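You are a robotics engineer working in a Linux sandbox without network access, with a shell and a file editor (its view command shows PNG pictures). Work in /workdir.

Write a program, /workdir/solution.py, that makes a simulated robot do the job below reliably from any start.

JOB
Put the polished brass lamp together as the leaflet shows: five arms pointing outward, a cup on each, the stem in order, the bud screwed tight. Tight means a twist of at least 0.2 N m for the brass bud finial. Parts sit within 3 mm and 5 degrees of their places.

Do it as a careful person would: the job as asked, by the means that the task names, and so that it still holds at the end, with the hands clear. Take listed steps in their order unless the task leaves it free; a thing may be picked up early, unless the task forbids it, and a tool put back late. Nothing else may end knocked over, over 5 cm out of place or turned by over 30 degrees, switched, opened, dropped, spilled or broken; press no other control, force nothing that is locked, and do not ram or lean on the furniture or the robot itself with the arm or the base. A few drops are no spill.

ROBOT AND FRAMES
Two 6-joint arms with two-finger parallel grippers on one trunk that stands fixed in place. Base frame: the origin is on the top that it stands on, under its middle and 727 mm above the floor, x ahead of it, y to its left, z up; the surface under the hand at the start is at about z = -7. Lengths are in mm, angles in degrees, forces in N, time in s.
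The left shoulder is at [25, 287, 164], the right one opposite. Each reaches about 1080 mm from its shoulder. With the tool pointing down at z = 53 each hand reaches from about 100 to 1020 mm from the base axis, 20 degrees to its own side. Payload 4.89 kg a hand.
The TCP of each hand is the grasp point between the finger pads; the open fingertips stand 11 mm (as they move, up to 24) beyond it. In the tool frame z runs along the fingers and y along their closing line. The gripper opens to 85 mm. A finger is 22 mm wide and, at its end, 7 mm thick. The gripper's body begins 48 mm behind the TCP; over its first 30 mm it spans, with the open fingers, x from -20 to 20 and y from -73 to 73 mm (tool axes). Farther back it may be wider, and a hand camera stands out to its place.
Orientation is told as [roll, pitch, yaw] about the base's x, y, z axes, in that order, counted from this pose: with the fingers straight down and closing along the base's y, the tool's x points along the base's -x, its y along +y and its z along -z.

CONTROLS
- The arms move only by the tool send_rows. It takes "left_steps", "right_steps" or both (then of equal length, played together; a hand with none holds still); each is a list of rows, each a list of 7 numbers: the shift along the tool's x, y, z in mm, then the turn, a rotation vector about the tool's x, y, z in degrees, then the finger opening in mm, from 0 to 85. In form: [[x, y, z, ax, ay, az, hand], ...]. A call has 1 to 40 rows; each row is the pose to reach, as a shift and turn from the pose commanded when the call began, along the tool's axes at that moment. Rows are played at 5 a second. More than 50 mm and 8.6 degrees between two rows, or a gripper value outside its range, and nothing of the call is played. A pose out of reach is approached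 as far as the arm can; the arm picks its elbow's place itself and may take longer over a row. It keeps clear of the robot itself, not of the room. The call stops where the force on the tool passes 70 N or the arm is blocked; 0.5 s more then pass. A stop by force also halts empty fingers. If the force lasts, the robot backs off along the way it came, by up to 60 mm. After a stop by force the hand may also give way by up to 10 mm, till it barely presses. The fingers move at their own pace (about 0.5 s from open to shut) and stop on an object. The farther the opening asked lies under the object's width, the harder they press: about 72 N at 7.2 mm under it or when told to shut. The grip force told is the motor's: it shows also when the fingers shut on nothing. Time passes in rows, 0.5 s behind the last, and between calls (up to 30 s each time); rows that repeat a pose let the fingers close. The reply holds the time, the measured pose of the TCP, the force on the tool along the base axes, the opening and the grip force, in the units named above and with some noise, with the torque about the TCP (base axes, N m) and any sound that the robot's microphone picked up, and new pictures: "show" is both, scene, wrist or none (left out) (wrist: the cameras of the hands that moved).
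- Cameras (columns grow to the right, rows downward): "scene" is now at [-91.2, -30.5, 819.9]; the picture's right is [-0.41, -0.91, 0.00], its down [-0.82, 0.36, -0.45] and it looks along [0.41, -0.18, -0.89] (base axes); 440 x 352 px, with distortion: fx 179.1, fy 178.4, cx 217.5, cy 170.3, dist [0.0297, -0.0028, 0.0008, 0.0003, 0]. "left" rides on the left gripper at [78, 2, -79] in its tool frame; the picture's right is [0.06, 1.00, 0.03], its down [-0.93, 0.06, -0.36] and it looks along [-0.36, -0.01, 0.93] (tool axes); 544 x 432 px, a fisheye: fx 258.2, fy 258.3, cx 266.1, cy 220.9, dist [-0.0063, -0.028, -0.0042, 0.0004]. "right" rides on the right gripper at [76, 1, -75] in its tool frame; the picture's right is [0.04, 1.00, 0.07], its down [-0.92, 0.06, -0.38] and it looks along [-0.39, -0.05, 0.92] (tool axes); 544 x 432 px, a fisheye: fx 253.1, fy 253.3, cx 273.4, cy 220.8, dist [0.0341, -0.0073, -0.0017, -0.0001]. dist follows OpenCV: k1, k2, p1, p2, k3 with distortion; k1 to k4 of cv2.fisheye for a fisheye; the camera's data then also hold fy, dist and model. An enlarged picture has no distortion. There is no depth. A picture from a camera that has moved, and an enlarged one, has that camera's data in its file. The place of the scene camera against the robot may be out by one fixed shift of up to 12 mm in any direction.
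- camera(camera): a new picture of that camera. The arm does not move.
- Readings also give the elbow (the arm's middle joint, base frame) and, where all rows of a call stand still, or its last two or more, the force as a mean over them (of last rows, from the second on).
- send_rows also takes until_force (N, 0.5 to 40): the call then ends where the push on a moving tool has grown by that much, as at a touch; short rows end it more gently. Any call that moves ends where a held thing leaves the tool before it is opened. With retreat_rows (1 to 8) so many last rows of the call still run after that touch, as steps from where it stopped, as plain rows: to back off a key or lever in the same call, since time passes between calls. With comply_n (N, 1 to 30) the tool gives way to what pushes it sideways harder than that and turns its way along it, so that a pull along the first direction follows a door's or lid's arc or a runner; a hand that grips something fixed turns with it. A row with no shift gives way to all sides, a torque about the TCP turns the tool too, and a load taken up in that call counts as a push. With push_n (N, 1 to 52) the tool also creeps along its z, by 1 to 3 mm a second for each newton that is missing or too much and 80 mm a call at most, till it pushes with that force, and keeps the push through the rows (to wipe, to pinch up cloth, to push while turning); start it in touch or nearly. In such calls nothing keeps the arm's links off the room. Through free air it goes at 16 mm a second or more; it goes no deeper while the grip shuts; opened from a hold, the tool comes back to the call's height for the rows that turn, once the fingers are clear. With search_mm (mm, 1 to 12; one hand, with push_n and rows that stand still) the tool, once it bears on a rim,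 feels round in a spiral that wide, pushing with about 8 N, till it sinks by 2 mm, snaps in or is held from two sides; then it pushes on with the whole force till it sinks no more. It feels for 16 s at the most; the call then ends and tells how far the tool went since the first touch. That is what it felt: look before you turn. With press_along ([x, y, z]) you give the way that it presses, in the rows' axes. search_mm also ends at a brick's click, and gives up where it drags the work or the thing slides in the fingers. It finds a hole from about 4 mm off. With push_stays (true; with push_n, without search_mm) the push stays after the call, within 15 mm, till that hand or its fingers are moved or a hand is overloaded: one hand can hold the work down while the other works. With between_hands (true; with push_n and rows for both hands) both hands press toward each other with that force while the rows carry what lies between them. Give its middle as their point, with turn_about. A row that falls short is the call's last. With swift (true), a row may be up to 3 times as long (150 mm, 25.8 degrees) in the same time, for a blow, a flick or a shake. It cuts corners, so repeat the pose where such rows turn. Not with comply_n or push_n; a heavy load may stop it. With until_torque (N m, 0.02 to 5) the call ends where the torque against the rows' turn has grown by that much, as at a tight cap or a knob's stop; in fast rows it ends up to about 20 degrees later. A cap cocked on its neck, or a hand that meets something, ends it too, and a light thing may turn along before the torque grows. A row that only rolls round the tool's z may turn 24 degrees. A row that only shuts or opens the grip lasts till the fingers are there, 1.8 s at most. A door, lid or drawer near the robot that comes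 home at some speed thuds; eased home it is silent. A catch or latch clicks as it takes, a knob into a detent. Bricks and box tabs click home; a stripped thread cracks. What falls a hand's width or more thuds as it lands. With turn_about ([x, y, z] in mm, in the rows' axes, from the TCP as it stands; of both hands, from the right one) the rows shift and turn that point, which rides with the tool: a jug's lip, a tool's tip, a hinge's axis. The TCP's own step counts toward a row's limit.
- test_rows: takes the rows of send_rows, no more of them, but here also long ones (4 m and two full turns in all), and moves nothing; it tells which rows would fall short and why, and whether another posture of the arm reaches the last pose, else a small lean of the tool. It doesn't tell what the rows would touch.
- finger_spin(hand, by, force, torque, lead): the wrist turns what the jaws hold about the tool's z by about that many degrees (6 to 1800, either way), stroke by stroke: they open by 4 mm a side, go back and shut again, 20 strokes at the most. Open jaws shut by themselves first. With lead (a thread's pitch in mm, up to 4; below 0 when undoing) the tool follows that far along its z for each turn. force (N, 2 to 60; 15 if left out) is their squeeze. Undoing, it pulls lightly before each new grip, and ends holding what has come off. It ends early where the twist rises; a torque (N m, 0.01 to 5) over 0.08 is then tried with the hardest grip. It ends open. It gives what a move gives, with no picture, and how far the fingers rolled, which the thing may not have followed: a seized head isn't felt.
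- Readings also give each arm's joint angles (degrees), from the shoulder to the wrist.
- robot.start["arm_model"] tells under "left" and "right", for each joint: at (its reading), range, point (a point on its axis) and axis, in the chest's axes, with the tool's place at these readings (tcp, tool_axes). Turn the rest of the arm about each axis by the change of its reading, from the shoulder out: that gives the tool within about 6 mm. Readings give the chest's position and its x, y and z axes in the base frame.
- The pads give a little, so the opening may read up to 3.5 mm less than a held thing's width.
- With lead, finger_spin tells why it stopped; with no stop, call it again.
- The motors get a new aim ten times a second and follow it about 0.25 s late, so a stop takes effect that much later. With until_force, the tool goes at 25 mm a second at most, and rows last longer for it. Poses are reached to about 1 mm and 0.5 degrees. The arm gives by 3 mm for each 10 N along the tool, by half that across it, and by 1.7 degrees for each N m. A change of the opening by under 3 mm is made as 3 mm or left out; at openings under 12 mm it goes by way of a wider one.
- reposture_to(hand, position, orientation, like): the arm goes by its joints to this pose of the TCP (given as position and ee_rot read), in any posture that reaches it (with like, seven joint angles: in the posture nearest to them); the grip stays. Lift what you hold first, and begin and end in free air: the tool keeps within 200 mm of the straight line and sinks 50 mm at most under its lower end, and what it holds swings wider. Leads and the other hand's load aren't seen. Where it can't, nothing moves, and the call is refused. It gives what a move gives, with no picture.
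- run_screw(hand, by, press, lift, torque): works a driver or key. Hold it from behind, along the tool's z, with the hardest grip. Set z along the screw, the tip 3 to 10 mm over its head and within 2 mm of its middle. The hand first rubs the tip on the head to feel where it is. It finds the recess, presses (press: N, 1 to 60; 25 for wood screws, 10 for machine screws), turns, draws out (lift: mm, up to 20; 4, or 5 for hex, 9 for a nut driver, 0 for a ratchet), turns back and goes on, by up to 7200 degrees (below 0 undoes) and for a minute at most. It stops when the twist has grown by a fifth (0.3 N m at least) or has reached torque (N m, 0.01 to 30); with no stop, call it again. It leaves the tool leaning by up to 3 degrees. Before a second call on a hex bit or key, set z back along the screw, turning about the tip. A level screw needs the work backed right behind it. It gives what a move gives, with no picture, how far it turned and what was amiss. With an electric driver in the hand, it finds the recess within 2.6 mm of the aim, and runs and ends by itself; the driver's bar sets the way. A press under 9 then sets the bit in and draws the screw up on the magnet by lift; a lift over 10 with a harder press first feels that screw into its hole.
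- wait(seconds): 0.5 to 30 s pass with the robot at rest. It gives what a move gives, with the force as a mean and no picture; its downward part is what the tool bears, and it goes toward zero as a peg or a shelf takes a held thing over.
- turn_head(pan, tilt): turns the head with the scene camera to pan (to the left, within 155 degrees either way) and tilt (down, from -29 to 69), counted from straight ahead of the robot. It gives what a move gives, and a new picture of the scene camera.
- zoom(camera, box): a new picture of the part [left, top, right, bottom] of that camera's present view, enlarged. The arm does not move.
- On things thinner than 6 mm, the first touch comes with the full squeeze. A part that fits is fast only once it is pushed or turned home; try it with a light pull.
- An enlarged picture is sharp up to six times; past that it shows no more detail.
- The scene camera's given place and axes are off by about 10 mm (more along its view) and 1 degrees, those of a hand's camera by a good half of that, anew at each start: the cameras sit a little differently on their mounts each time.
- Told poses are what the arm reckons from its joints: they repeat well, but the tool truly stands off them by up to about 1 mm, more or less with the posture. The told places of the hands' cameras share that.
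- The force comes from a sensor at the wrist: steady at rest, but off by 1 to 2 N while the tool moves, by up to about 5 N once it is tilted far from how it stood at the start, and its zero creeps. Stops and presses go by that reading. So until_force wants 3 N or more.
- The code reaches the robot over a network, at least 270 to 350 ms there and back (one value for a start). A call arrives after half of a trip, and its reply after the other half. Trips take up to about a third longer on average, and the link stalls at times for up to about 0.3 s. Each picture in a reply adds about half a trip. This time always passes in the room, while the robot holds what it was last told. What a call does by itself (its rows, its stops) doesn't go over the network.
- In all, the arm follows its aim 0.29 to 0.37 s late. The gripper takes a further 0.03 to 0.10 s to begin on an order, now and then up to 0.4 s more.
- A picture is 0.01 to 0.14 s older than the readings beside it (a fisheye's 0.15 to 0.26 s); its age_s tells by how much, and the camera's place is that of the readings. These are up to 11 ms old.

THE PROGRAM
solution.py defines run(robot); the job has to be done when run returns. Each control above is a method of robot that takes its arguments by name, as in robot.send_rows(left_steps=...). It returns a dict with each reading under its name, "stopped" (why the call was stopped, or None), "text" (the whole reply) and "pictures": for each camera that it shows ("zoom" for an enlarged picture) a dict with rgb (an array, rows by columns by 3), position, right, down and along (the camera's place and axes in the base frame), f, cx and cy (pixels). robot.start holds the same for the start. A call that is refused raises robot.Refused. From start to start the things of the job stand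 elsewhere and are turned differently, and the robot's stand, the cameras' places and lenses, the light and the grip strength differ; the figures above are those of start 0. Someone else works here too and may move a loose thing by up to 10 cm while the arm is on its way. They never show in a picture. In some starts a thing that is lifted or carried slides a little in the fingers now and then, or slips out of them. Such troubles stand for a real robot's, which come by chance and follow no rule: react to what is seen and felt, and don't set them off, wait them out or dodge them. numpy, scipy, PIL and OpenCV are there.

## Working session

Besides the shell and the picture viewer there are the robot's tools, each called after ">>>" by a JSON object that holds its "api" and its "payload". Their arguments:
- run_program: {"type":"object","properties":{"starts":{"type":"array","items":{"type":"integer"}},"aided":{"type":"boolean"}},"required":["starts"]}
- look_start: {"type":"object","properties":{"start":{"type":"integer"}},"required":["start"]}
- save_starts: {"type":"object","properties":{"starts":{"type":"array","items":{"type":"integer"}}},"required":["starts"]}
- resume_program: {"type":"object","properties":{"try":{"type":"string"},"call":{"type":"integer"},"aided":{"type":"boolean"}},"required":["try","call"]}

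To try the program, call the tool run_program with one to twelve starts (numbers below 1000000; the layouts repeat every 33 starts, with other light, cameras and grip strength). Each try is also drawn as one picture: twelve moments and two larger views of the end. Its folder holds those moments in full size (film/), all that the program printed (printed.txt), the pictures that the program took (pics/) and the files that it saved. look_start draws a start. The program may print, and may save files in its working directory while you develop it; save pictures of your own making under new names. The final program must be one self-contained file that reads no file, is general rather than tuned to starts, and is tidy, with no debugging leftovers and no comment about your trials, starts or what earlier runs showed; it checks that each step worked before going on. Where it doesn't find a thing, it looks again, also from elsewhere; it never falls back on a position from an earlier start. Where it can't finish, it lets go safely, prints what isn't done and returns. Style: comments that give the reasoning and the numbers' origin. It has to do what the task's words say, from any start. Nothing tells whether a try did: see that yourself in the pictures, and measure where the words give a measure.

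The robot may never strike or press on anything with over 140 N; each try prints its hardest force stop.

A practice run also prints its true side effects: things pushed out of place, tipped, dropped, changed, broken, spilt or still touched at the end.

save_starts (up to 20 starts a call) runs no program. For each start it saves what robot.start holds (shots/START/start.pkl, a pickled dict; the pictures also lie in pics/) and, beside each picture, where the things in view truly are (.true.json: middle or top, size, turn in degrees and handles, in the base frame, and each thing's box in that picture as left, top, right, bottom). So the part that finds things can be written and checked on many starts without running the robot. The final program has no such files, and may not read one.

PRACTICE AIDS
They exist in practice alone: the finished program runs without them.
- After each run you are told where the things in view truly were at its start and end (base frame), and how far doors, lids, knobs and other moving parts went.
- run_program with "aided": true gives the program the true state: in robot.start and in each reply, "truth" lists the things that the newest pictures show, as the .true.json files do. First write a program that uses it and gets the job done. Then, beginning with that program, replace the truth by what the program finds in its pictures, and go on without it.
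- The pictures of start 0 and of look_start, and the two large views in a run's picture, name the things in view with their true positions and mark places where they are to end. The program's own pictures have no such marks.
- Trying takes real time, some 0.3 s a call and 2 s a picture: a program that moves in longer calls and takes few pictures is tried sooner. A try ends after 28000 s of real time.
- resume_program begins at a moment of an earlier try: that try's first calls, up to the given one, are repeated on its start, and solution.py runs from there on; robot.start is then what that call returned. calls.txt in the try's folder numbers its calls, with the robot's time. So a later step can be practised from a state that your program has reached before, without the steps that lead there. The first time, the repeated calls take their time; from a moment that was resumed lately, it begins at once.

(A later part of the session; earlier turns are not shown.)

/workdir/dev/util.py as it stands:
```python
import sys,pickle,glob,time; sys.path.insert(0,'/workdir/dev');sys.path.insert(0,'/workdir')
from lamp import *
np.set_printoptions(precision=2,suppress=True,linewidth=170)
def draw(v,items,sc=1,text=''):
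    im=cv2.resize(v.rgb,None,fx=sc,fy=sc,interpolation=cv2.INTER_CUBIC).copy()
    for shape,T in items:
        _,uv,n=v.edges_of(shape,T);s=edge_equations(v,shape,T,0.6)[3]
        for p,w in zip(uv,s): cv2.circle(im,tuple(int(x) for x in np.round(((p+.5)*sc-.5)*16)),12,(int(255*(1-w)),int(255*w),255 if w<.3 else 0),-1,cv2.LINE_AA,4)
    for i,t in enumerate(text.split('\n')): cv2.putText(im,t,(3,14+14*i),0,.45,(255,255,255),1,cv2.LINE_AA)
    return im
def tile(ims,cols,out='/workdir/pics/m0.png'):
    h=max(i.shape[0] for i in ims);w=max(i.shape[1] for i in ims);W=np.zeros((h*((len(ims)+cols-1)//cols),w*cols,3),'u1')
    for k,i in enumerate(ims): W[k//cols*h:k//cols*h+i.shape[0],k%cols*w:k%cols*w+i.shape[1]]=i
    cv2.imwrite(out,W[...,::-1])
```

```bash
cd /workdir && ls runs/021_start63 | head; ls runs/021_start63/film; head -c 600 runs/021_start63/printed.txt; grep -n -A22 "def screw" pics/src_017/70_lamp.py pics/src_017/60_work.py | cut -c1-200
```

```text
calls.txt
film
film.png
log.pkl
notes.txt
pics
printed.txt
solution.py
00_0s.png
01_76s.png
02_133s.png
03_286s.png
04_552s.png
05_895s.png
06_1128s.png
07_1547s.png
08_2120s.png
09_2747s.png
10_3050s.png
11_3408s.png
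pics/src_017/70_lamp.py:152:    def screw(self, hand):
pics/src_017/70_lamp.py-153-        """Turns the held bud down until the wrist feels it tight."""
pics/src_017/70_lamp.py-154-        bud, top = hand.T @ hand.held.T, hand.T[2, 3]
pics/src_017/70_lamp.py-155-        for _ in range(6):   # a call ends after about a minute, or three turns
pics/src_017/70_lamp.py-156-            reply = self.rig.call("finger_spin", hand=hand.side, by=1800, force=15, torque=TIGHT, lead=LEAD)
pics/src_017/70_lamp.py-157-            hand.aim, sunk = hand.T, top - hand.T[2, 3]
pics/src_017/70_lamp.py-158-            note("spin", None, sunk=sunk, text=[l for l in reply["text"].split("\n") if "rolled" in l or "strokes" in l])
pics/src_017/70_lamp.py-159-            if reply["stopped"] or sunk > THREAD + 3:
pics/src_017/70_lamp.py-160-                break
pics/src_017/70_lamp.py-161-        hand.held = Thing(BUD, inv(hand.T) @ pose(-THREAD * UP) @ bud)
pics/src_017/70_lamp.py-162-
pics/src_017/70_lamp.py-163-    def is_seated(self, hand, part):
pics/src_017/70_lamp.py-164-        """Whether a part is seen in its place, from where the hand is or else from elsewhere."""
pics/src_017/70_lamp.py-165-        for _ in range(3):
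pics/src_017/70_lamp.py-166-            view = hand.look(part.centre, part.shape.radius + 15, [part])
pics/src_017/70_lamp.py-167-            T, support = fit(part.shape, part.T, [view], FINE, (1, 1, 1, 2, 2, 2))
pics/src_017/70_lamp.py-168-            note("placed", view, best=(part.shape.name, T), moved=(T - part.T)[:3, 3], share=share(support), n=len(support))
pics/src_017/70_lamp.py-169-            if share(support) > 0.5 and norm((T - part.T)[:3, 3]) < 3 and angle(T[:3, 2], part.axis) < 5:
pics/src_017/70_lamp.py-170-                return True
pics/src_017/70_lamp.py-171-            eyes = around(part.centre, [260], [30, 45])
pics/src_017/70_lamp.py-172-            hand = self.rig.face(part.centre, eyes, self.rig.random.uniform(0, 150, len(eyes)), [part]) or hand
pics/src_017/70_lamp.py-173-        return False
pics/src_017/70_lamp.py-174-
```

```bash
cd /workdir && grep -n "" runs/021_start53/notes.txt | grep -E "recognise|Trouble" | head -24 | cut -c1-200; echo ...; grep -B14 -A3 -m2 "Trouble" runs/021_start53/notes.txt | cut -c1-220
```

```text
20:19 64s recognise place=[375.56 -263.68 18.49] best=collar [376.7 -271.5 7.5 t15.8 h0.1] share=0.767 proof=23.8 rival=0 in_view=1
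24:23 64s recognise place=[388.07 -410.97 18.49] best=bowl [371.5 -404.1 4.6 t0.4 h-88.8] share=0.795 proof=72.4 rival=0 in_view=1
26:25 64s recognise place=[288.39 -288.56 18.49] best=bud [289.1 -290.1 18.6 t88.6 h-175.7] share=0.782 proof=37.5 rival=0 in_view=1
28:27 64s recognise place=[493.03 -109.90 9.49] best=ball [491.3 -109.1 -4.5 t0.0 h0.0] share=0.485 proof=1.16 rival=0 in_view=1
30:29 64s recognise place=[211.45 -375.84 18.49] best=bell [202.7 -384.7 4.5 t0.0 h-0.0] share=0.721 proof=35.5 rival=1.44 in_view=1
32:31 64s recognise place=[491.59 -80.68 9.49] best=ball [490.5 -110.6 -3.9 t3.4 h54.7] share=0.536 proof=5.72 rival=0 in_view=1
34:33 64s recognise place=[475.11 -132.94 9.49] best=ball [490.8 -110.3 -4.0 t2.7 h55.6] share=0.571 proof=8.76 rival=0 in_view=1
36:35 64s recognise place=[518.59 -94.77 9.49] best=ball [491.2 -109.2 -4.5 t0.0 h0.0] share=0.534 proof=5.46 rival=0 in_view=1
39:38 93s recognise place=[271.99 112.82 18.49] best=cup [274.5 101.7 4.5 t0.0 h-0.0] share=0.675 proof=33.2 rival=26.3 in_view=1
41:40 93s recognise place=[282.76 86.42 18.49] best=bud [276.5 102.5 4.5 t0.0 h0.0] share=0.831 proof=23.7 rival=16.1 in_view=1
43:42 93s recognise place=[306.84 286.31 18.49] best=cup [311.5 279.8 4.5 t0.0 h-0.0] share=0.807 proof=63.2 rival=31.8 in_view=1
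45:44 93s recognise place=[410.58 331.29 18.49] best=cup [417.7 346.3 4.6 t0.4 h58.5] share=0.775 proof=60.5 rival=25.1 in_view=1
47:46 93s recognise place=[204.37 410.78 9.49] best=cup [206.7 391.0 5.5 t63.4 h118.7] share=0.732 proof=37.1 rival=0 in_view=1
49:48 93s recognise place=[332.00 387.21 9.49] best=cup [329.5 360.7 4.5 t0.0 h0.0] share=0.791 proof=64.5 rival=27.4 in_view=1
52:51 113s recognise place=[492.66 -110.51 9.49] best=ball [492.3 -110.6 -4.5 t0.0 h-0.0] share=0.793 proof=29.1 rival=0 in_view=1
55:54 119s recognise place=[155.57 498.09 9.49] best=ball [135.8 470.2 18.8 t107.2 h105.9] share=0.31 proof=-9.31 rival=0 in_view=1
58:57 127s recognise place=[145.13 -255.42 9.49] best=column [94.7 -251.9 11.5 t91.1 h109.4] share=0.758 proof=46.5 rival=0 in_view=0.845
60:59 127s recognise place=[154.43 -505.47 9.49] best=ball [137.3 -483.2 19.5 t111.0 h-118.4] share=0.311 proof=-9.62 rival=0 in_view=1
62:61 127s recognise place=[-21.86 -314.98 9.49] best=ball [-13.9 -307.7 23.7 t134.9 h-170.8] share=0.258 proof=-12.5 rival=0 in_view=0.952
67:66 148s recognise place=[77.42 21.90 9.49] best=cup [57.7 23.8 4.8 t59.6 h-131.4] share=0.421 proof=-2.7 rival=0 in_view=0.573
70:69 153s recognise place=[78.35 26.67 9.49] best=cup [60.0 18.7 4.2 t53.7 h-133.7] share=0.345 proof=-9.77 rival=0 in_view=0.717
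74:73 162s recognise place=[-41.55 -319.25 9.49] best=collar [-11.3 -297.1 4.3 t44.5 h-116.6] share=0.418 proof=-5.55 rival=0 in_view=1
76:75 162s recognise place=[-87.73 -186.52 9.49] best=ball [-94.7 -177.1 21.0 t119.1 h-142.3] share=0.325 proof=-9.2 rival=0 in_view=1
79:78 169s recognise place=[151.87 322.34 9.49] best=ball [159.6 336.2 20.4 t90.2 h91.1] share=0.425 proof=-2.31 rival=0 in_view=1
...
228 1023s whole spot=[379.06 170.90 12.49]
229 1027s whole spot=[362.55 371.22 12.49]
230 1030s whole spot=[398.36 130.56 12.49]
231 1030s pick side=left part=cup T=[417.9 346.5 40.5 t179.6 h-131.0] out=[0.00 0.00 90.00] cost=143 pitch=0
232 1034s again best=cup [417.1 347.6 4.6 t0.4 h58.5] moved=[-0.69 1.28 0.03] share=0.881 in_view=1
233 1043s gripped gap=39.6 F=[0.10 -0.20 0.30] off=[0.21 -0.32 -0.03]
234 1055s held best=cup [266.2 -149.2 165.1 t1.8 h66.4] moved=[0.41 -0.17 -0.34] turn=[-0.17 -0.23 -0.00] share=0.813 gap=[39.60]
235 1055s pin best=arm [295.8 -80.4 102.9 t1.5 h-114.3] moved=[-1.24 -0.03 -0.01] share=0.781 n=77
236 1061s peck height=-1.3 entry=8.9 offset=[0.00 0.00 0.00] F=[-0.50 -0.40 5.80] at=[0.40 -0.40]
237 1067s placed best=cup [265.1 -148.4 120.6 t2.0 h-114.3] moved=[0.12 0.22 0.07] share=0.901 n=182
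238 1073s whole spot=[331.04 -288.33 12.49]
239 1079s whole spot=[300.12 232.29 12.49]
240 1083s whole spot=[436.26 9.88 12.49]
241 1083s glint score=0.0964 busy=0.131 yellow=0.484
Trouble: the place is out of the camera's view.
242 1090s whole spot=[331.04 -288.33 12.49]
243 1090s glint score=0.0583 busy=0.0583 yellow=0.582
244 1090s recognise place=[160.06 -334.07 9.49] best=collar [159.7 -311.9 15.9 t130.6 h158.5] share=0.407 proof=-6.23 rival=0 in_view=1
--
352 1377s glint score=0.0337 busy=0.046 yellow=0.483
353 1377s recognise place=[168.32 -708.04 9.49] best=ball [176.7 -724.3 5.7 t52.7 h-121.8] share=0.363 proof=-6.53 rival=0 in_view=1
354 1377s glint score=0.0283 busy=0.0318 yellow=0.523
355 1377s recognise place=[239.00 -797.13 9.49] best=collar [230.7 -791.1 4.3 t44.7 h-106.7] share=0.376 proof=-9.02 rival=0 in_view=1
356 1377s glint score=0.0255 busy=0.028 yellow=0.528
357 1377s recognise place=[123.94 -677.98 9.49] best=ball [112.2 -706.3 23.7 t135.4 h-130.7] share=0.413 proof=-3.43 rival=0 in_view=1
358 1393s whole spot=[359.06 171.25 12.49]
359 1395s whole spot=[238.38 133.35 12.49]
360 1398s whole spot=[418.35 130.21 12.49]
361 1400s whole spot=[279.07 172.65 12.49]
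362 1403s whole spot=[458.35 129.51 12.49]
363 1406s whole spot=[257.68 93.01 12.49]
364 1406s pick side=right part=cup T=[210.9 410.5 28.9 t166.4 h93.7] out=[21.03 -2.27 87.48] cost=390 pitch=65
365 1416s again best=cup [207.4 392.1 5.5 t63.4 h118.9] moved=[0.70 1.12 0.01] share=0.822 in_view=1
Trouble: the fingers met something over the cup.
366 1450s whole spot=[331.04 -288.33 12.49]
367 1456s whole spot=[320.81 271.93 12.49]
368 1461s whole spot=[436.26 9.88 12.49]
```

```bash
cd /workdir && cat dev/t14.py dev/logs.py dev/replay.py dev/t22.py; python3 dev/t14.py 021_start53 38 40 27 33 365 19
```

```text
from logs import *
L=load(sys.argv[1]);ims=[]
for i in map(int,sys.argv[2:]):
    e=L[i];sh={'spot':FOOT,'foot':FOOT,'branch':BRANCH}.get(e['tag']);items=[]
    if sh: items=[(sh,e['T'])]
    if 'best' in e: items=[(SH[e['best'][0]],e['best'][1])]
    rig,h,v=scene(e,lambda t:any(t.shape is s and norm(t.T[:3,3]-T[:3,3])<25 for s,T in items))
    ims.append(draw(v,items,text=f"{i} {e['tag']} {items[0][0].name if items else ''} {e.get('share',0):.2f}"))
tile(ims,min(len(ims),3 if len(ims)<10 else 4))
from util import *
import lamp
SH={s.name:s for s in (FOOT,BRANCH,CUP,BELL,BALL,COLUMN,BOWL,COLLAR,BUD)}
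KIND={'branch lamp foot':FOOT,'brass lamp arm':BRANCH,'small oil cup':CUP,'brass bell piece':BELL,'brass ball piece':BALL,'brass column':COLUMN,'large oil bowl':BOWL,'brass collar':COLLAR,'brass bud finial':BUD}
NOTES=[]
lamp.note=lambda tag,view=None,**k:NOTES.append(dict(tag=tag,**k))
def load(run): return pickle.load(open(glob.glob(f'/workdir/runs/{run}/log.pkl')[0],'rb'))
class FakeRig:
    def __init__(s,e):
        s.reading=e['reading'];s.bench=e['bench'];s.room=furniture(s.bench);s.things=[Thing(SH[n],T) for n,T in e['things'] if n in SH];s.hands=[]
        for side in HANDS:
            h=Hand.__new__(Hand);h.rig,h.side=s,side;hd=e['held'][side];h.held=hd and Thing(SH[hd[0]],hd[1],grip=GRIPS[SH[hd[0]]]);h.opening=float(h.read('finger_gap'));s.hands.append(h)
        s.hands[0].other,s.hands[1].other=s.hands[::-1]
def scene(e,but=lambda t:False):
    rig=FakeRig(e);pic={**e['pic'],'rgb':cv2.imdecode(e['pic']['rgb'],1)}
    h=min(rig.hands,key=lambda h:norm(h.T[:3,3]-pic['position']))
    B=[t for t in rig.things+rig.room[1:3] if not but(t)]+[h.gripper(False),h.body(count=4),h.other.gripper(),h.other.body(count=4),TRUNK,*PEDESTALS.values()]
    return rig,h,View(pic,e['mount'],B)
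def truths(e):
    t=e['truth'] or []
    return [x for x in (t['things'] if isinstance(t,dict) else t) if x['name'] in KIND]
from logs import *
from scipy.spatial.transform import Rotation
class Mock:
    class Refused(Exception): pass
    def __init__(s,n,reading=None):
        s.start=pickle.load(open(f'/workdir/shots/{n%33}/start.pkl','rb'));s.r=dict(s.start);s.later=reading
    def T(s,h): return pose(s.r[h+'_position'],Rotation.from_euler('xyz',s.r[h+'_ee_rot'],degrees=True).as_matrix()@DOWN)
    def send_rows(s,**k):
        s.r=dict(s.r,stopped=None)
        for h in HANDS:
            rows=k.get(h+'_steps')
            if not rows: continue
            T0=s.T(h);P=T0;assert len(rows)<=40
            for r in rows:
                T=T0@pose(r[:3],rot(r[3:6]));D=inv(P)@T;P=T
                assert norm(D[:3,3])<=50 and norm(rotvec(D[:3,:3]))<=8.6,(D,)
            q=joints_for(h,T)
            if not np.isnan(q[0]): s.r[h+'_joint angles']=np.insert(q,2,0)
            s.r[h+'_position']=T[:3,3];s.r[h+'_ee_rot']=Rotation.from_matrix(T[:3,:3]@DOWN).as_euler('xyz',degrees=True);s.r[h+'_finger_gap']=rows[-1][6] or s.width
            s.r['time']=round(s.r['time']+.2*len(rows)+.85,1)
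        return s.r
    width=30
    def wait(s,seconds): return s.r
def rig_at(run,idx=-1):
    L=load(run);e=[x for x in (L if idx==-1 else L[:idx+1]) if 'reading' in x][-1]
    m=Mock(int(run.split('start')[1]));rig=Rig(m);m.r=dict(m.r,**e['reading']);rig.reading=m.r
    rig.set_bench(e['bench']);rig.things=[Thing(SH[n],T) for n,T in e['things']];rig.headroom=HEADROOM
    for h in rig.hands:
        h.aim=h.T;hd=e['held'][h.side];h.held=hd and Thing(SH[hd[0]],hd[1],grip=GRIPS[SH[hd[0]]]);h.opening=0 if hd else float(h.read('finger_gap'))
    return rig
from lst import things as true_things
def rig_true(n):
    m=Mock(n);rig=Rig(m);truth=true_things(n)
    if isinstance(truth,dict): truth=truth['things']
    C=np.array([a['centre'] for a in truth if 'arm' in a['name']]);d=C[-1]-C[0]
    z0=[t for t in truth if 'foot' in t['name']][0]['foot_top_z'][0]
    rig.set_bench(pose([*C.mean(0)[:2],z0],rot(heading(d)*UP)));rig.headroom=HEADROOM
    for t in truth:
        s=KIND.get(t['name'])
        if s is None: continue
        R=rot((t['yaw']-18*(s is FOOT))*UP)
        if s is BRANCH: R=rig.bench[:3,:3]@rot(90*UP)@rot(t['tilt']*EY)
        elif t['tilt']>3: R=R@rot(t['tilt']*EX)
        T=pose(t['centre'],R)@pose(-s.centre)
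        if s not in(BRANCH,FOOT): T=settled(rig.bench,s,T,T[:3,3]+1e5*UP)
        rig.things.append(Thing(s,T))
    rig.foot=[t for t in rig.things if t.shape is FOOT][0]
    return rig
def why(h,q,but=(),op=24,other=True,held=None):
    q=np.atleast_2d(q);s,low=h.clearance(q,[],op,held)
    return [(t.shape.name,c) for t in h.obstacles(*but)+[h.other.body()]*other if (c:=round(float(h.clearance(q,[t],op,held)[0].min()),1))<min(15,s.min()-.1)],'self',int(s.min()),'low',int(low.min())
def dump(rig,n): pickle.dump([dict(tag='x',bench=rig.bench,things=[(t.shape.name,t.T) for t in rig.things],reading={a:b for a,b in rig.reading.items() if a not in('pictures',)},held={h.side:h.held and (h.held.shape.name,h.held.T) for h in rig.hands})],open(os.makedirs(f'/workdir/runs/mock_start{n}',exist_ok=True) or f'/workdir/runs/mock_start{n}/log.pkl','wb'))
import os
from logs import *
L=load(sys.argv[1])
for i in map(int,sys.argv[2:]):
    e=L[i];s=SH[e['best'][0]];c=apply(e['best'][1],s.centre)
    t=min([t for t in truths(e) if KIND[t['name']] is s],key=lambda t:norm(t['centre']-c),default=None)
    print(i,e['tag'],c,heading(e['best'][1][:,0]).round(1),angle(e['best'][1][:3,2],UP).round(1),t and {k:t[k] for k in ('centre','yaw','tilt')})
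```

View /workdir/pics/m0.png

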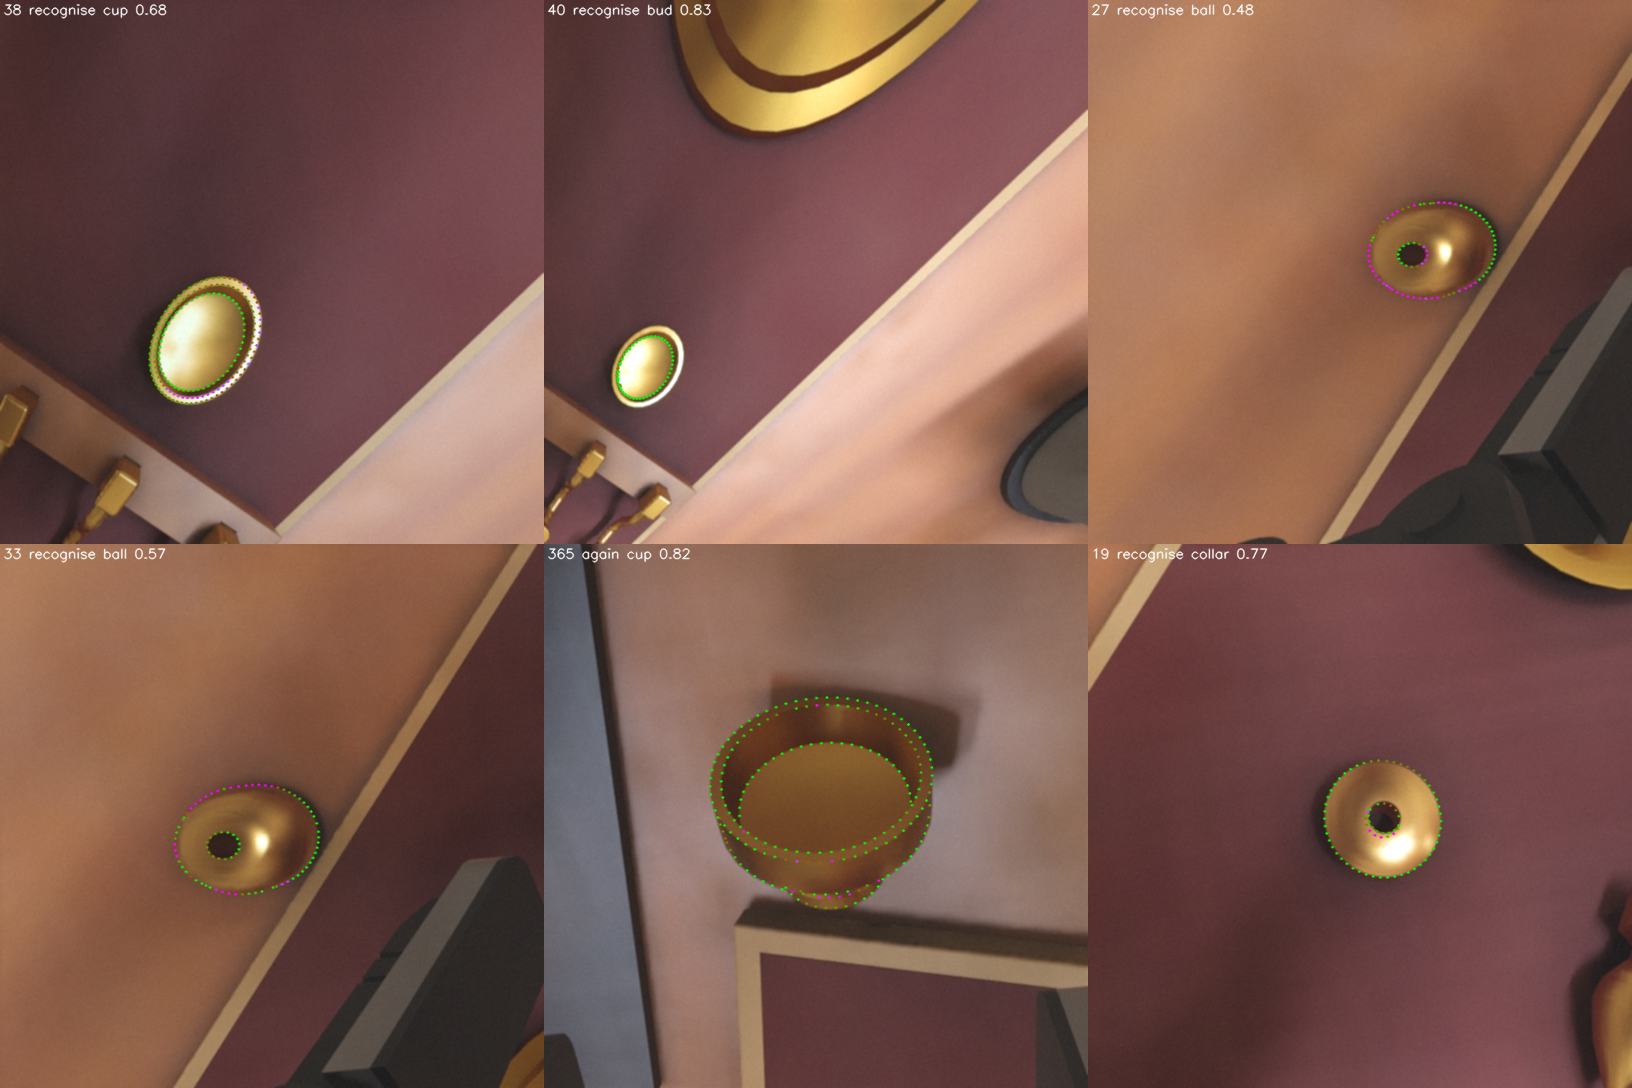

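```bash
cd /workdir && grep -B6 -A12 "upper arm leant on something, up to 5" runs/021_start37/notes.txt | cut -c1-200; echo; grep -B7 -A1 "Trouble" runs/021_start55/notes.txt | grep -v glint| cut -c1-200
```

```text
103 520s lamp best=foot [222.7 -45.4 0.5 t0.0 h23.2] moved=[-0.04 -0.08 0.04] share=0.846 n=350
104 533s peck height=0.317 entry=143 offset=[0.00 0.00 0.00] F=[-2.20 2.20 12.90] at=[-0.16 -0.10]
105 544s placed best=ball [223.0 -45.7 124.1 t0.7 h23.2] moved=[0.26 -0.32 -0.32] share=0.859 n=71
106 544s pick side=left part=column T=[171.6 -298.6 18.4 t129.7 h-176.3] out=[0.00 0.00 90.00] cost=151 pitch=-40
107 556s again best=column [114.4 -302.4 6.9 t90.1 h-86.4] moved=[0.65 -0.06 -0.12] share=0.862 in_view=1
108 567s gripped gap=29.5 F=[1.40 1.80 2.10] off=[-0.52 0.08 0.07]
    the right upper arm leant on something, up to 5 N
    the right upper arm leant on something, up to 4 N
Trouble: the right arm leant on something.
109 589s held best=column [212.8 -56.9 311.6 t17.8 h-147.7] moved=[-6.06 -0.36 3.71] turn=[0.24 -17.75 -0.16] share=0.871 gap=[29.50]
110 591s held best=column [222.7 -45.8 309.2 t0.5 h-136.9] moved=[0.32 -0.08 -0.09] turn=[-0.02 0.00 0.01] share=0.887 gap=[29.50]
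111 591s lamp best=foot [222.9 -45.3 0.5 t0.0 h23.2] moved=[0.24 0.09 0.02] share=0.779 n=411
112 603s peck height=-0.283 entry=108 offset=[0.00 0.00 0.00] F=[-0.20 0.10 -0.30] at=[-0.18 0.16]
113 614s placed best=column [222.9 -45.4 153.7 t0.1 h23.2] moved=[-0.06 -0.09 1.18] share=0.889 n=161
114 614s pick side=right part=bowl T=[470.6 -437.9 42.1 t180.0 h161.4] out=[0.00 0.00 90.00] cost=85.1 pitch=0
115 618s again best=bowl [470.5 -437.2 0.8 t0.0 h0.0] moved=[-0.07 0.66 -0.03] share=0.78 in_view=1
116 626s gripped gap=20.2 F=[-1.80 0.30 0.90] off=[0.81 -0.36 0.27]
117 640s held best=bowl [221.7 -46.7 309.0 t0.7 h73.3] moved=[0.06 -0.33 0.26] turn=[0.05 0.27 0.00] share=0.832 gap=[20.20]
118 640s lamp best=foot [222.6 -45.6 0.5 t0.0 h23.2] moved=[-0.37 -0.31 -0.03] share=0.857 n=300

119 721s peck height=0.278 entry=143 offset=[0.00 0.00 0.00] F=[-0.70 0.80 12.30] at=[0.98 -0.36]
120 732s placed best=ball [246.3 -56.5 124.3 t0.5 h-16.8] moved=[-0.16 0.27 -0.20] share=0.812 n=74
121 732s pick side=right part=column T=[215.6 -225.2 63.1 t160.0 h100.5] out=[0.00 0.00 90.00] cost=182 pitch=-20
122 743s again best=column [216.4 -228.8 0.3 t0.0 h0.0] moved=[0.20 -0.14 0.01] share=0.0419 in_view=1
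123 743s recognise place=[216.22 -228.69 26.27] best=column [252.7 -243.1 0.3 t0.0 h0.0] share=0.0483 proof=-87.4 rival=0 in_view=1
124 747s again best=column [215.8 -228.4 0.3 t0.0 h0.0] moved=[-0.40 0.26 0.01] share=0.0389 in_view=1
125 747s recognise place=[216.22 -228.69 26.27] best=column [258.1 -245.2 0.3 t0.0 h-0.0] share=0.0419 proof=-82.3 rival=0 in_view=1
Trouble: the column is no longer where it was seen.
126 754s whole spot=[221.71 -221.26 8.28]
--
186 1214s placed best=cup [348.2 -84.0 115.7 t2.0 h-15.4] moved=[0.11 0.69 -0.39] share=0.876 n=185
187 1214s pick side=right part=cup T=[72.1 225.3 36.3 t180.0 h29.4] out=[0.00 0.00 90.00] cost=171 pitch=0
188 1228s again best=cup [72.0 227.0 0.3 t0.0 h-0.0] moved=[-0.17 1.64 -0.01] share=0.849 in_view=1
189 1238s gripped gap=39.6 F=[0.10 0.80 -0.30] off=[-0.23 0.04 0.16]
190 1250s held best=cup [149.4 -94.7 160.2 t1.1 h171.1] moved=[0.19 0.89 0.44] turn=[0.24 0.68 -0.00] share=0.569 gap=[39.60]
191 1250s pin best=arm [219.3 -68.6 98.6 t1.6 h-159.6] moved=[-0.26 0.36 -0.09] share=0.143 n=81
192 1254s refound best=foot [245.5 -55.7 0.5 t0.0 h-14.8] moved=[-1.52 1.33 -0.00] share=0.635
Trouble: the lamp did not stand as was thought.
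193 1266s held best=cup [147.4 -94.1 160.8 t1.6 h171.1] moved=[0.31 -0.13 0.30] turn=[-0.04 -0.02 0.00] share=0.6 gap=[39.60]
--
196 1280s placed best=cup [147.2 -92.0 115.8 t1.6 h-159.9] moved=[-0.22 -0.04 -0.51] share=0.782 n=185
197 1280s pick side=left part=cup T=[184.2 247.7 36.1 t165.0 h-64.0] out=[0.00 0.00 90.00] cost=167 pitch=-15
198 1288s again best=cup [183.5 250.1 0.3 t0.0 h-0.0] moved=[0.40 0.23 0.01] share=0.896 in_view=1
199 1297s gripped gap=39.6 F=[-1.80 -0.20 -1.20] off=[0.33 -0.04 -0.35]
200 1309s held best=cup [302.9 32.6 161.7 t1.6 h127.4] moved=[0.47 0.06 -0.75] turn=[-0.25 0.11 0.07] share=0.769 gap=[39.60]
201 1309s pin best=arm [262.6 -30.2 98.7 t1.8 h58.7] moved=[-0.88 1.38 -0.17] share=0.273 n=96
202 1313s refound best=foot [245.1 -55.6 0.5 t0.0 h-14.8] moved=[-0.46 0.07 -0.00] share=0.604
Trouble: the lamp did not stand as was thought.
203 1326s held best=cup [302.3 32.9 161.6 t1.4 h107.3] moved=[0.35 -0.10 -0.06] turn=[-0.02 0.15 0.01] share=0.782 gap=[39.60]
204 1326s pin best=arm [261.1 -30.9 98.5 t1.5 h58.4] moved=[-1.70 0.41 0.01] share=0.272 n=106
205 1329s refound best=foot [244.8 -55.6 0.5 t0.0 h-14.8] moved=[-0.31 -0.02 -0.00] share=0.61
Trouble: the lamp did not stand as was thought.
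206 1347s held best=cup [538.6 -177.5 81.7 t0.1 h-70.2] moved=[-0.17 -0.11 0.06] turn=[-0.13 0.20 0.03] share=0.851 gap=[39.60]
--
220 1434s held best=cup [476.3 -67.8 79.3 t0.8 h159.9] moved=[-1.19 -0.00 0.27] turn=[0.38 -0.11 0.54] share=0.868 gap=[39.60]
221 1448s pick side=right part=cup T=[476.2 -67.4 27.3 t180.0 h165.0] out=[0.00 0.00 90.00] cost=73 pitch=0
222 1452s again best=cup [475.3 -66.7 -8.7 t0.0 h0.0] moved=[-0.83 0.76 -0.02] share=0.795 in_view=1
223 1463s gripped gap=39.3 F=[-0.80 0.90 -1.00] off=[-0.10 -0.10 -0.25]
224 1472s held best=cup [179.1 25.5 160.9 t0.6 h-30.9] moved=[-0.28 0.80 0.07] turn=[0.17 0.91 -0.00] share=0.671 gap=[39.30]
225 1472s pin best=arm [226.2 -32.1 98.4 t1.3 h128.7] moved=[0.98 0.63 0.15] share=0.173 n=84
226 1477s refound best=foot [246.1 -55.9 0.5 t0.0 h-15.0] moved=[1.29 -0.26 -0.00] share=0.619
Trouble: the lamp did not stand as was thought.
227 1491s held best=cup [180.4 25.4 160.7 t1.6 h8.9] moved=[0.11 -0.14 0.13] turn=[-0.16 -0.09 0.00] share=0.697 gap=[39.30]
```

```bash
cd /workdir && grep -v -E "glint|whole" runs/021_start71/notes.txt | awk '/ pick /{f=1} f' | head -110 | cut -c1-190
```

```text
41 78s pick side=right part=bud T=[358.7 -229.5 27.4 t121.5 h-109.0] out=[0.00 0.00 90.00] cost=141 pitch=-30
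42 102s again best=bud [343.6 -273.5 16.0 t88.9 h151.0] moved=[-0.01 0.21 0.02] share=0.692 in_view=1
43 110s gripped gap=30.1 F=[0.20 2.00 2.10] off=[0.18 0.09 -0.41]
44 122s held best=bud [508.8 -7.3 82.3 t1.8 h149.8] moved=[-0.15 0.12 0.72] turn=[-1.57 -0.24 0.89] share=0.781 gap=[29.40]
45 135s pick side=right part=arm T=[218.7 141.9 65.0 t154.6 h98.7] out=[0.00 0.00 75.00] cost=312 pitch=-24
46 145s again best=arm [219.2 131.5 36.2 t2.7 h98.1] moved=[-0.58 -0.65 0.00] share=0.677 in_view=0.976
47 152s gripped gap=12.2 F=[0.50 -0.40 1.20] off=[-0.05 -0.30 -0.15]
48 172s side best=arm [267.6 -100.4 145.4 t0.9 h-59.0] moved=[0.41 -0.80 0.34] turn=[-0.01 0.68 0.01] share=0.72 n=165
49 172s held best=arm [268.0 -99.1 145.1 t0.8 h-59.4] moved=[-0.05 -0.66 -0.42] turn=[0.24 0.62 0.37] share=0.464 gap=[12.20]
50 172s lamp best=foot [251.2 -72.4 2.0 t0.0 h13.0] moved=[-0.23 0.82 0.07] share=0.759 n=322
51 179s peck height=-0.152 entry=17 offset=[0.00 0.00 0.00] F=[-3.10 0.00 10.70] at=[0.04 0.63]
52 186s placed best=arm [266.8 -98.7 101.3 t2.5 h-59.2] moved=[0.11 -0.62 1.27] share=0.788 n=187
53 186s pick side=right part=arm T=[273.8 150.4 65.3 t154.1 h97.7] out=[0.00 0.00 75.00] cost=339 pitch=-24
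54 208s again best=arm [274.5 140.3 36.9 t3.7 h98.2] moved=[-0.86 -0.28 0.00] share=0.657 in_view=0.982
55 216s gripped gap=12.2 F=[0.30 0.10 1.70] off=[0.03 -0.16 0.26]
56 247s side best=arm [230.8 -95.7 144.5 t0.7 h-131.0] moved=[-0.50 -0.47 -0.65] turn=[-0.02 0.60 -0.18] share=0.76 n=151
57 247s held best=arm [231.3 -95.1 145.2 t0.8 h-130.5] moved=[-0.22 -0.36 -0.38] turn=[-0.13 0.67 -0.62] share=0.302 gap=[12.20]
58 247s lamp best=foot [251.6 -72.5 2.0 t0.0 h12.8] moved=[0.36 -0.18 0.00] share=0.734 n=288
59 254s peck height=0.328 entry=17 offset=[0.00 0.00 0.00] F=[-0.90 -1.20 10.30] at=[-0.13 0.55]
60 261s placed best=arm [230.7 -95.3 100.2 t2.4 h-130.4] moved=[-1.16 -0.15 0.25] share=0.739 n=189
61 261s pick side=right part=arm T=[163.1 133.1 66.2 t160.0 h98.7] out=[0.00 0.00 75.00] cost=349 pitch=-17
62 280s again best=arm [163.5 124.3 37.2 t4.2 h98.1] moved=[-0.63 0.24 -0.00] share=0.72 in_view=0.976
63 287s gripped gap=12.2 F=[0.40 0.00 1.50] off=[0.14 0.33 -0.51]
64 309s side best=arm [281.0 -66.0 160.1 t3.9 h13.0] moved=[1.31 -0.02 0.11] turn=[-0.10 -3.89 -0.19] share=0.666 n=171
65 309s held best=arm [279.7 -65.6 160.0 t4.0 h12.7] moved=[0.04 -0.22 2.50] turn=[-0.01 -3.91 0.12] share=0.7 gap=[12.20]
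Trouble: the arm cannot be put there as it is held.
Trouble: the arm cannot be put there as it is held.
66 340s side best=arm [165.1 124.6 111.2 t0.1 h99.1] moved=[0.49 0.73 -0.33] turn=[-0.28 0.01 -0.43] share=0.663 n=173
67 340s held best=arm [164.7 123.9 111.5 t0.1 h98.7] moved=[0.01 0.10 0.02] turn=[-0.22 0.00 -0.04] share=0.663 gap=[12.20]
68 347s peck height=17.1 entry=17 offset=[0.00 0.00 0.00] F=[-0.20 -0.10 0.00] at=[0.19 0.44]
69 351s peck height=17.3 entry=17 offset=[-0.27 1.78 0.00] F=[0.00 -0.80 -0.20] at=[-0.54 -0.14]
70 356s peck height=16.9 entry=17 offset=[0.27 -1.78 0.00] F=[-0.50 0.10 0.00] at=[-0.08 0.92]
71 360s peck height=16.8 entry=17 offset=[-1.68 0.65 0.00] F=[0.40 -0.60 0.10] at=[0.47 -0.01]
72 364s peck height=17.6 entry=17 offset=[1.68 -0.65 0.00] F=[0.00 -0.10 0.40] at=[0.02 0.20]
73 369s peck height=17.2 entry=17 offset=[-1.41 -1.12 0.00] F=[0.60 0.00 -0.30] at=[0.20 0.07]
74 373s peck height=17.6 entry=17 offset=[1.41 1.12 0.00] F=[0.00 -0.30 0.70] at=[0.39 -0.38]
75 378s peck height=17.8 entry=17 offset=[-0.51 3.36 0.00] F=[-0.10 -0.30 0.40] at=[0.31 -0.22]
76 382s peck height=17.8 entry=17 offset=[0.51 -3.36 0.00] F=[0.20 -0.40 0.10] at=[-0.32 0.20]
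77 386s peck height=17.6 entry=17 offset=[-3.17 1.24 0.00] F=[-0.10 -0.70 0.20] at=[0.06 0.30]
78 391s peck height=17.7 entry=17 offset=[3.17 -1.24 0.00] F=[-0.30 -0.80 0.30] at=[-0.27 -0.12]
79 395s peck height=17.7 entry=17 offset=[2.96 -1.80 0.00] F=[-0.30 -0.30 -0.10] at=[0.04 -0.46]
80 400s peck height=17.4 entry=17 offset=[-2.65 -2.12 0.00] F=[0.10 -0.10 0.50] at=[0.35 0.27]
Trouble: the arm does not go down to its seat.
Trouble: the arm cannot be put there as it is held.
81 409s side best=arm [165.5 124.3 111.2 t0.2 h98.7] moved=[0.52 0.55 -0.06] turn=[-0.17 -0.08 -0.40] share=0.658 n=170
82 409s held best=arm [165.5 123.7 111.1 t0.1 h98.7] moved=[-0.09 0.26 0.11] turn=[-0.38 -0.01 -0.37] share=0.483 gap=[12.20]
83 417s peck height=0.842 entry=17 offset=[0.00 0.00 0.00] F=[-1.00 -2.70 12.00] at=[0.39 -0.21]
84 423s pick side=right part=arm T=[163.2 132.7 66.3 t156.0 h98.7] out=[0.00 0.00 75.00] cost=433 pitch=-24
85 425s again best=arm [164.1 124.2 37.3 t1.3 h98.2] moved=[-0.15 0.56 -0.00] share=0.676 in_view=0.976
86 432s gripped gap=12.2 F=[-0.40 -0.20 1.70] off=[0.15 -0.31 -0.08]
87 453s side best=arm [280.9 -65.8 144.4 t0.5 h12.7] moved=[0.28 -0.13 -0.35] turn=[-0.09 0.35 0.11] share=0.693 n=164
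88 453s held best=arm [280.7 -65.3 144.6 t0.4 h12.5] moved=[0.20 -0.13 -0.19] turn=[0.18 0.36 0.17] share=0.449 gap=[12.20]
89 453s lamp best=foot [251.3 -72.4 2.0 t0.0 h13.2] moved=[-0.25 0.14 0.00] share=0.773 n=304
90 459s peck height=16.3 entry=17 offset=[0.00 0.00 0.00] F=[-0.90 -0.30 -0.40] at=[0.32 -0.02]
91 465s peck height=0.948 entry=17 offset=[-0.57 -0.19 0.00] F=[-3.10 -1.40 13.40] at=[0.29 0.37]
92 472s placed best=arm [280.6 -65.7 101.8 t2.6 h12.3] moved=[0.03 -0.18 1.75] share=0.763 n=188
93 472s pick side=left part=arm T=[330.0 158.4 65.4 t154.1 h98.2] out=[0.00 0.00 75.00] cost=269 pitch=-24
94 475s again best=arm [330.4 148.3 37.0 t3.9 h98.2] moved=[-0.81 -0.20 -0.00] share=0.674 in_view=0.981
95 482s gripped gap=12.2 F=[0.60 0.40 0.10] off=[-0.08 0.01 0.04]
   STOP send_rows stopped in row 12 (left hand): the held thing left the tool; the commanded pose is now the measured one
Trouble: the arm slipped out of the fingers.
98 491s recognise place=[332.30 205.14 15.90] best=arm [350.9 152.3 46.4 t89.0 h109.1] share=0.66 proof=32.1 rival=0 in_view=0.969
99 491s pick side=right part=arm T=[345.9 219.6 29.5 t179.0 h19.7] out=[0.00 0.00 90.00] cost=226 pitch=90
100 508s again best=arm [349.8 152.6 45.9 t89.6 h108.8] moved=[-0.95 0.53 -0.17] share=0.564 in_view=0.941
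101 517s gripped gap=17.6 F=[-0.60 -0.70 -0.30] off=[0.55 -0.60 -0.52]
102 529s held best=arm [507.5 -133.8 129.1 t89.6 h-71.1] moved=[-0.45 -0.73 -0.81] turn=[-0.34 -0.80 0.66] share=0.405 gap=[17.60]
103 543s pick side=left part=arm T=[504.7 -203.2 19.8 t141.0 h-160.3] out=[0.00 0.00 90.00] cost=390 pitch=50
104 553s again best=arm [505.5 -133.1 39.8 t91.4 h-69.5] moved=[-0.89 0.97 1.23] share=0.129 in_view=1
105 553s recognise place=[513.53 -167.58 18.54] best=arm [499.7 -126.7 4.6 t61.5 h-77.9] share=0.302 proof=-36.1 rival=0 in_view=1
106 560s again best=arm [504.7 -134.5 41.8 t89.8 h-68.4] moved=[-1.34 0.60 1.83] share=0.137 in_view=1
107 560s recognise place=[513.53 -167.58 18.54] best=arm [502.5 -122.7 0.3 t87.9 h-70.5] share=0.484 proof=-1.13 rival=0 in_view=1
Trouble: the arm is no longer where it was seen.
110 572s recognise place=[497.26 -130.07 6.90] best=arm [501.9 -122.1 0.2 t85.8 h-68.9] share=0.675 proof=35.1 rival=0 in_view=0.882
111 572s pick side=left part=arm T=[506.2 -200.2 19.9 t144.2 h-158.9] out=[0.00 0.00 90.00] cost=302 pitch=50
112 582s again best=arm [501.6 -122.9 -1.0 t82.9 h-68.9] moved=[-0.22 -0.74 0.33] share=0.677 in_view=1
113 591s gripped gap=17.9 F=[0.00 1.30 -1.00] off=[-0.31 -0.20 -0.21]
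114 608s held best=arm [223.8 -59.6 145.5 t0.8 h156.5] moved=[0.44 -0.01 0.61] turn=[-0.89 0.52 0.36] share=0.602 gap=[17.90]
115 608s lamp best=foot [251.5 -72.7 2.0 t0.0 h12.5] moved=[0.18 -0.32 0.01] share=0.696 n=255
116 616s peck height=0.0152 entry=17 offset=[0.00 0.00 0.00] F=[-2.60 1.20 10.30] at=[-0.86 -0.56]
117 630s placed best=arm [224.2 -60.3 100.3 t1.8 h156.8] moved=[0.16 0.49 0.32] share=0.634 n=193
118 630s pick side=left part=arm T=[386.9 166.7 65.4 t153.9 h99.5] out=[0.00 0.00 75.00] cost=276 pitch=-24
119 637s again best=arm [385.8 156.3 37.1 t4.0 h98.2] moved=[-1.60 -0.27 -0.00] share=0.659 in_view=0.982
120 644s gripped gap=12.2 F=[2.20 0.00 0.10] off=[0.37 0.23 -0.78]
121 657s side best=arm [254.9 -42.4 145.1 t3.9 h84.4] moved=[0.30 1.57 -0.99] turn=[0.13 -3.77 -0.11] share=0.599 n=153
122 657s held best=arm [254.5 -43.5 145.8 t3.9 h84.3] moved=[0.83 -0.14 2.48] turn=[0.02 -3.79 0.05] share=0.543 gap=[12.20]
123 660s side best=arm [255.1 -42.1 144.2 t0.4 h84.5] moved=[0.39 0.88 -0.69] turn=[0.14 -0.08 -0.10] share=0.605 n=151
124 660s held best=arm [254.5 -43.0 144.9 t0.3 h84.4] moved=[-0.07 -0.20 0.03] turn=[0.06 -0.01 -0.01] share=0.57 gap=[12.20]
125 660s lamp best=foot [251.3 -72.7 2.0 t0.0 h11.9] moved=[-0.22 0.01 -0.04] share=0.772 n=327
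126 667s peck height=0.897 entry=17 offset=[0.00 0.00 0.00] F=[-1.70 1.00 11.10] at=[-0.46 -0.16]
127 674s placed best=arm [256.2 -42.1 99.9 t1.9 h85.9] moved=[1.69 0.77 -0.04] share=0.695 n=191
128 674s pick side=right part=bell T=[202.3 287.7 27.2 t142.0 h-34.8] out=[0.00 0.00 90.00] cost=197 pitch=-38
129 688s again best=bell [197.1 291.8 1.9 t0.0 h0.0] moved=[-0.16 0.68 -0.00] share=0.85 in_view=1
130 696s gripped gap=39.7 F=[0.50 1.10 -0.20] off=[0.45 -0.10 -0.89]
131 704s held best=bell [251.8 -73.0 302.0 t0.2 h11.8] moved=[0.09 0.60 -0.07] turn=[0.11 0.05 -0.09] share=0.711 gap=[39.70]
132 704s lamp best=foot [251.4 -72.4 2.0 t0.0 h11.9] moved=[0.13 0.34 0.03] share=0.794 n=271
133 718s peck height=0.42 entry=147 offset=[0.00 0.00 0.00] F=[0.30 0.20 -0.20] at=[-0.18 -0.14]
134 728s placed best=bell [251.3 -72.5 99.7 t0.2 h11.9] moved=[-0.14 -0.14 -0.31] share=0.731 n=130
135 728s pick side=left part=ball T=[234.8 -287.2 29.4 t142.0 h12.8] out=[0.00 0.00 90.00] cost=107 pitch=-38
136 736s again best=ball [228.3 -288.1 1.9 t0.0 h-0.0] moved=[0.04 0.53 -0.00] share=0.845 in_view=1
137 744s gripped gap=38.1 F=[0.50 -1.00 0.20] off=[-0.05 0.48 -0.27]
138 751s held best=ball [251.6 -73.4 305.6 t0.1 h31.8] moved=[-0.54 0.40 0.07] turn=[0.05 0.18 -0.04] share=0.823 gap=[38.10]
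139 751s lamp best=foot [251.7 -72.5 2.0 t0.0 h11.9] moved=[0.28 -0.09 0.02] share=0.811 n=270
140 758s peck height=131 entry=143 offset=[0.00 0.00 0.00] F=[-0.30 -0.60 2.10] at=[-0.01 -0.49]
141 762s peck height=131 entry=143 offset=[0.78 0.16 0.00] F=[-0.40 -0.50 2.00] at=[-0.50 -0.65]
142 773s peck height=0.266 entry=143 offset=[-0.78 -0.16 -0.00] F=[-2.30 0.80 10.50] at=[0.37 -0.22]
143 784s placed best=ball [251.7 -71.8 125.1 t0.9 h11.9] moved=[0.02 0.62 -0.90] share=0.778 n=74
144 784s pick side=right part=column T=[396.2 -421.0 65.0 t180.0 h-89.0] out=[0.00 0.00 90.00] cost=233 pitch=0
145 789s again best=column [396.2 -420.6 1.9 t0.0 h0.0] moved=[-0.02 0.44 0.01] share=0.792 in_view=1
146 798s gripped gap=29.1 F=[-0.10 -0.60 1.00] off=[-0.06 -0.09 0.53]
147 810s held best=column [250.4 -72.7 310.2 t0.3 h81.9] moved=[0.01 -0.43 -0.19] turn=[-0.10 0.03 -0.00] share=0.784 gap=[29.10]
```

```bash
cd /workdir && python3 dev/t14.py 021_start55 191 194 201 204 225 228; grep -E " pin |refound" runs/021_start55/notes.txt | cut -c1-150
```

```text
172 1136s refound best=foot [247.1 -57.0 0.5 t0.0 h-14.8] moved=[0.57 -1.58 -0.00] share=0.698
177 1167s pin best=arm [248.0 -85.9 98.4 t1.3 h-87.9] moved=[-2.15 1.05 0.14] share=0.649 n=80
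184 1201s pin best=arm [275.9 -64.8 98.6 t1.6 h-15.4] moved=[-0.39 -0.88 -0.08] share=0.727 n=80
191 1250s pin best=arm [219.3 -68.6 98.6 t1.6 h-159.6] moved=[-0.26 0.36 -0.09] share=0.143 n=81
192 1254s refound best=foot [245.5 -55.7 0.5 t0.0 h-14.8] moved=[-1.52 1.33 -0.00] share=0.635
194 1266s pin best=arm [217.7 -66.2 98.4 t1.3 h-159.9] moved=[-0.28 1.62 0.09] share=0.672 n=74
201 1309s pin best=arm [262.6 -30.2 98.7 t1.8 h58.7] moved=[-0.88 1.38 -0.17] share=0.273 n=96
202 1313s refound best=foot [245.1 -55.6 0.5 t0.0 h-14.8] moved=[-0.46 0.07 -0.00] share=0.604
204 1326s pin best=arm [261.1 -30.9 98.5 t1.5 h58.4] moved=[-1.70 0.41 0.01] share=0.272 n=106
205 1329s refound best=foot [244.8 -55.6 0.5 t0.0 h-14.8] moved=[-0.31 -0.02 -0.00] share=0.61
211 1390s pin best=arm [263.4 -30.5 98.4 t1.2 h56.3] moved=[3.15 -0.69 0.22] share=0.631 n=145
225 1472s pin best=arm [226.2 -32.1 98.4 t1.3 h128.7] moved=[0.98 0.63 0.15] share=0.173 n=84
226 1477s refound best=foot [246.1 -55.9 0.5 t0.0 h-15.0] moved=[1.29 -0.26 -0.00] share=0.619
228 1491s pin best=arm [227.6 -31.7 98.5 t1.5 h128.2] moved=[1.28 1.48 0.05] share=0.667 n=146
```

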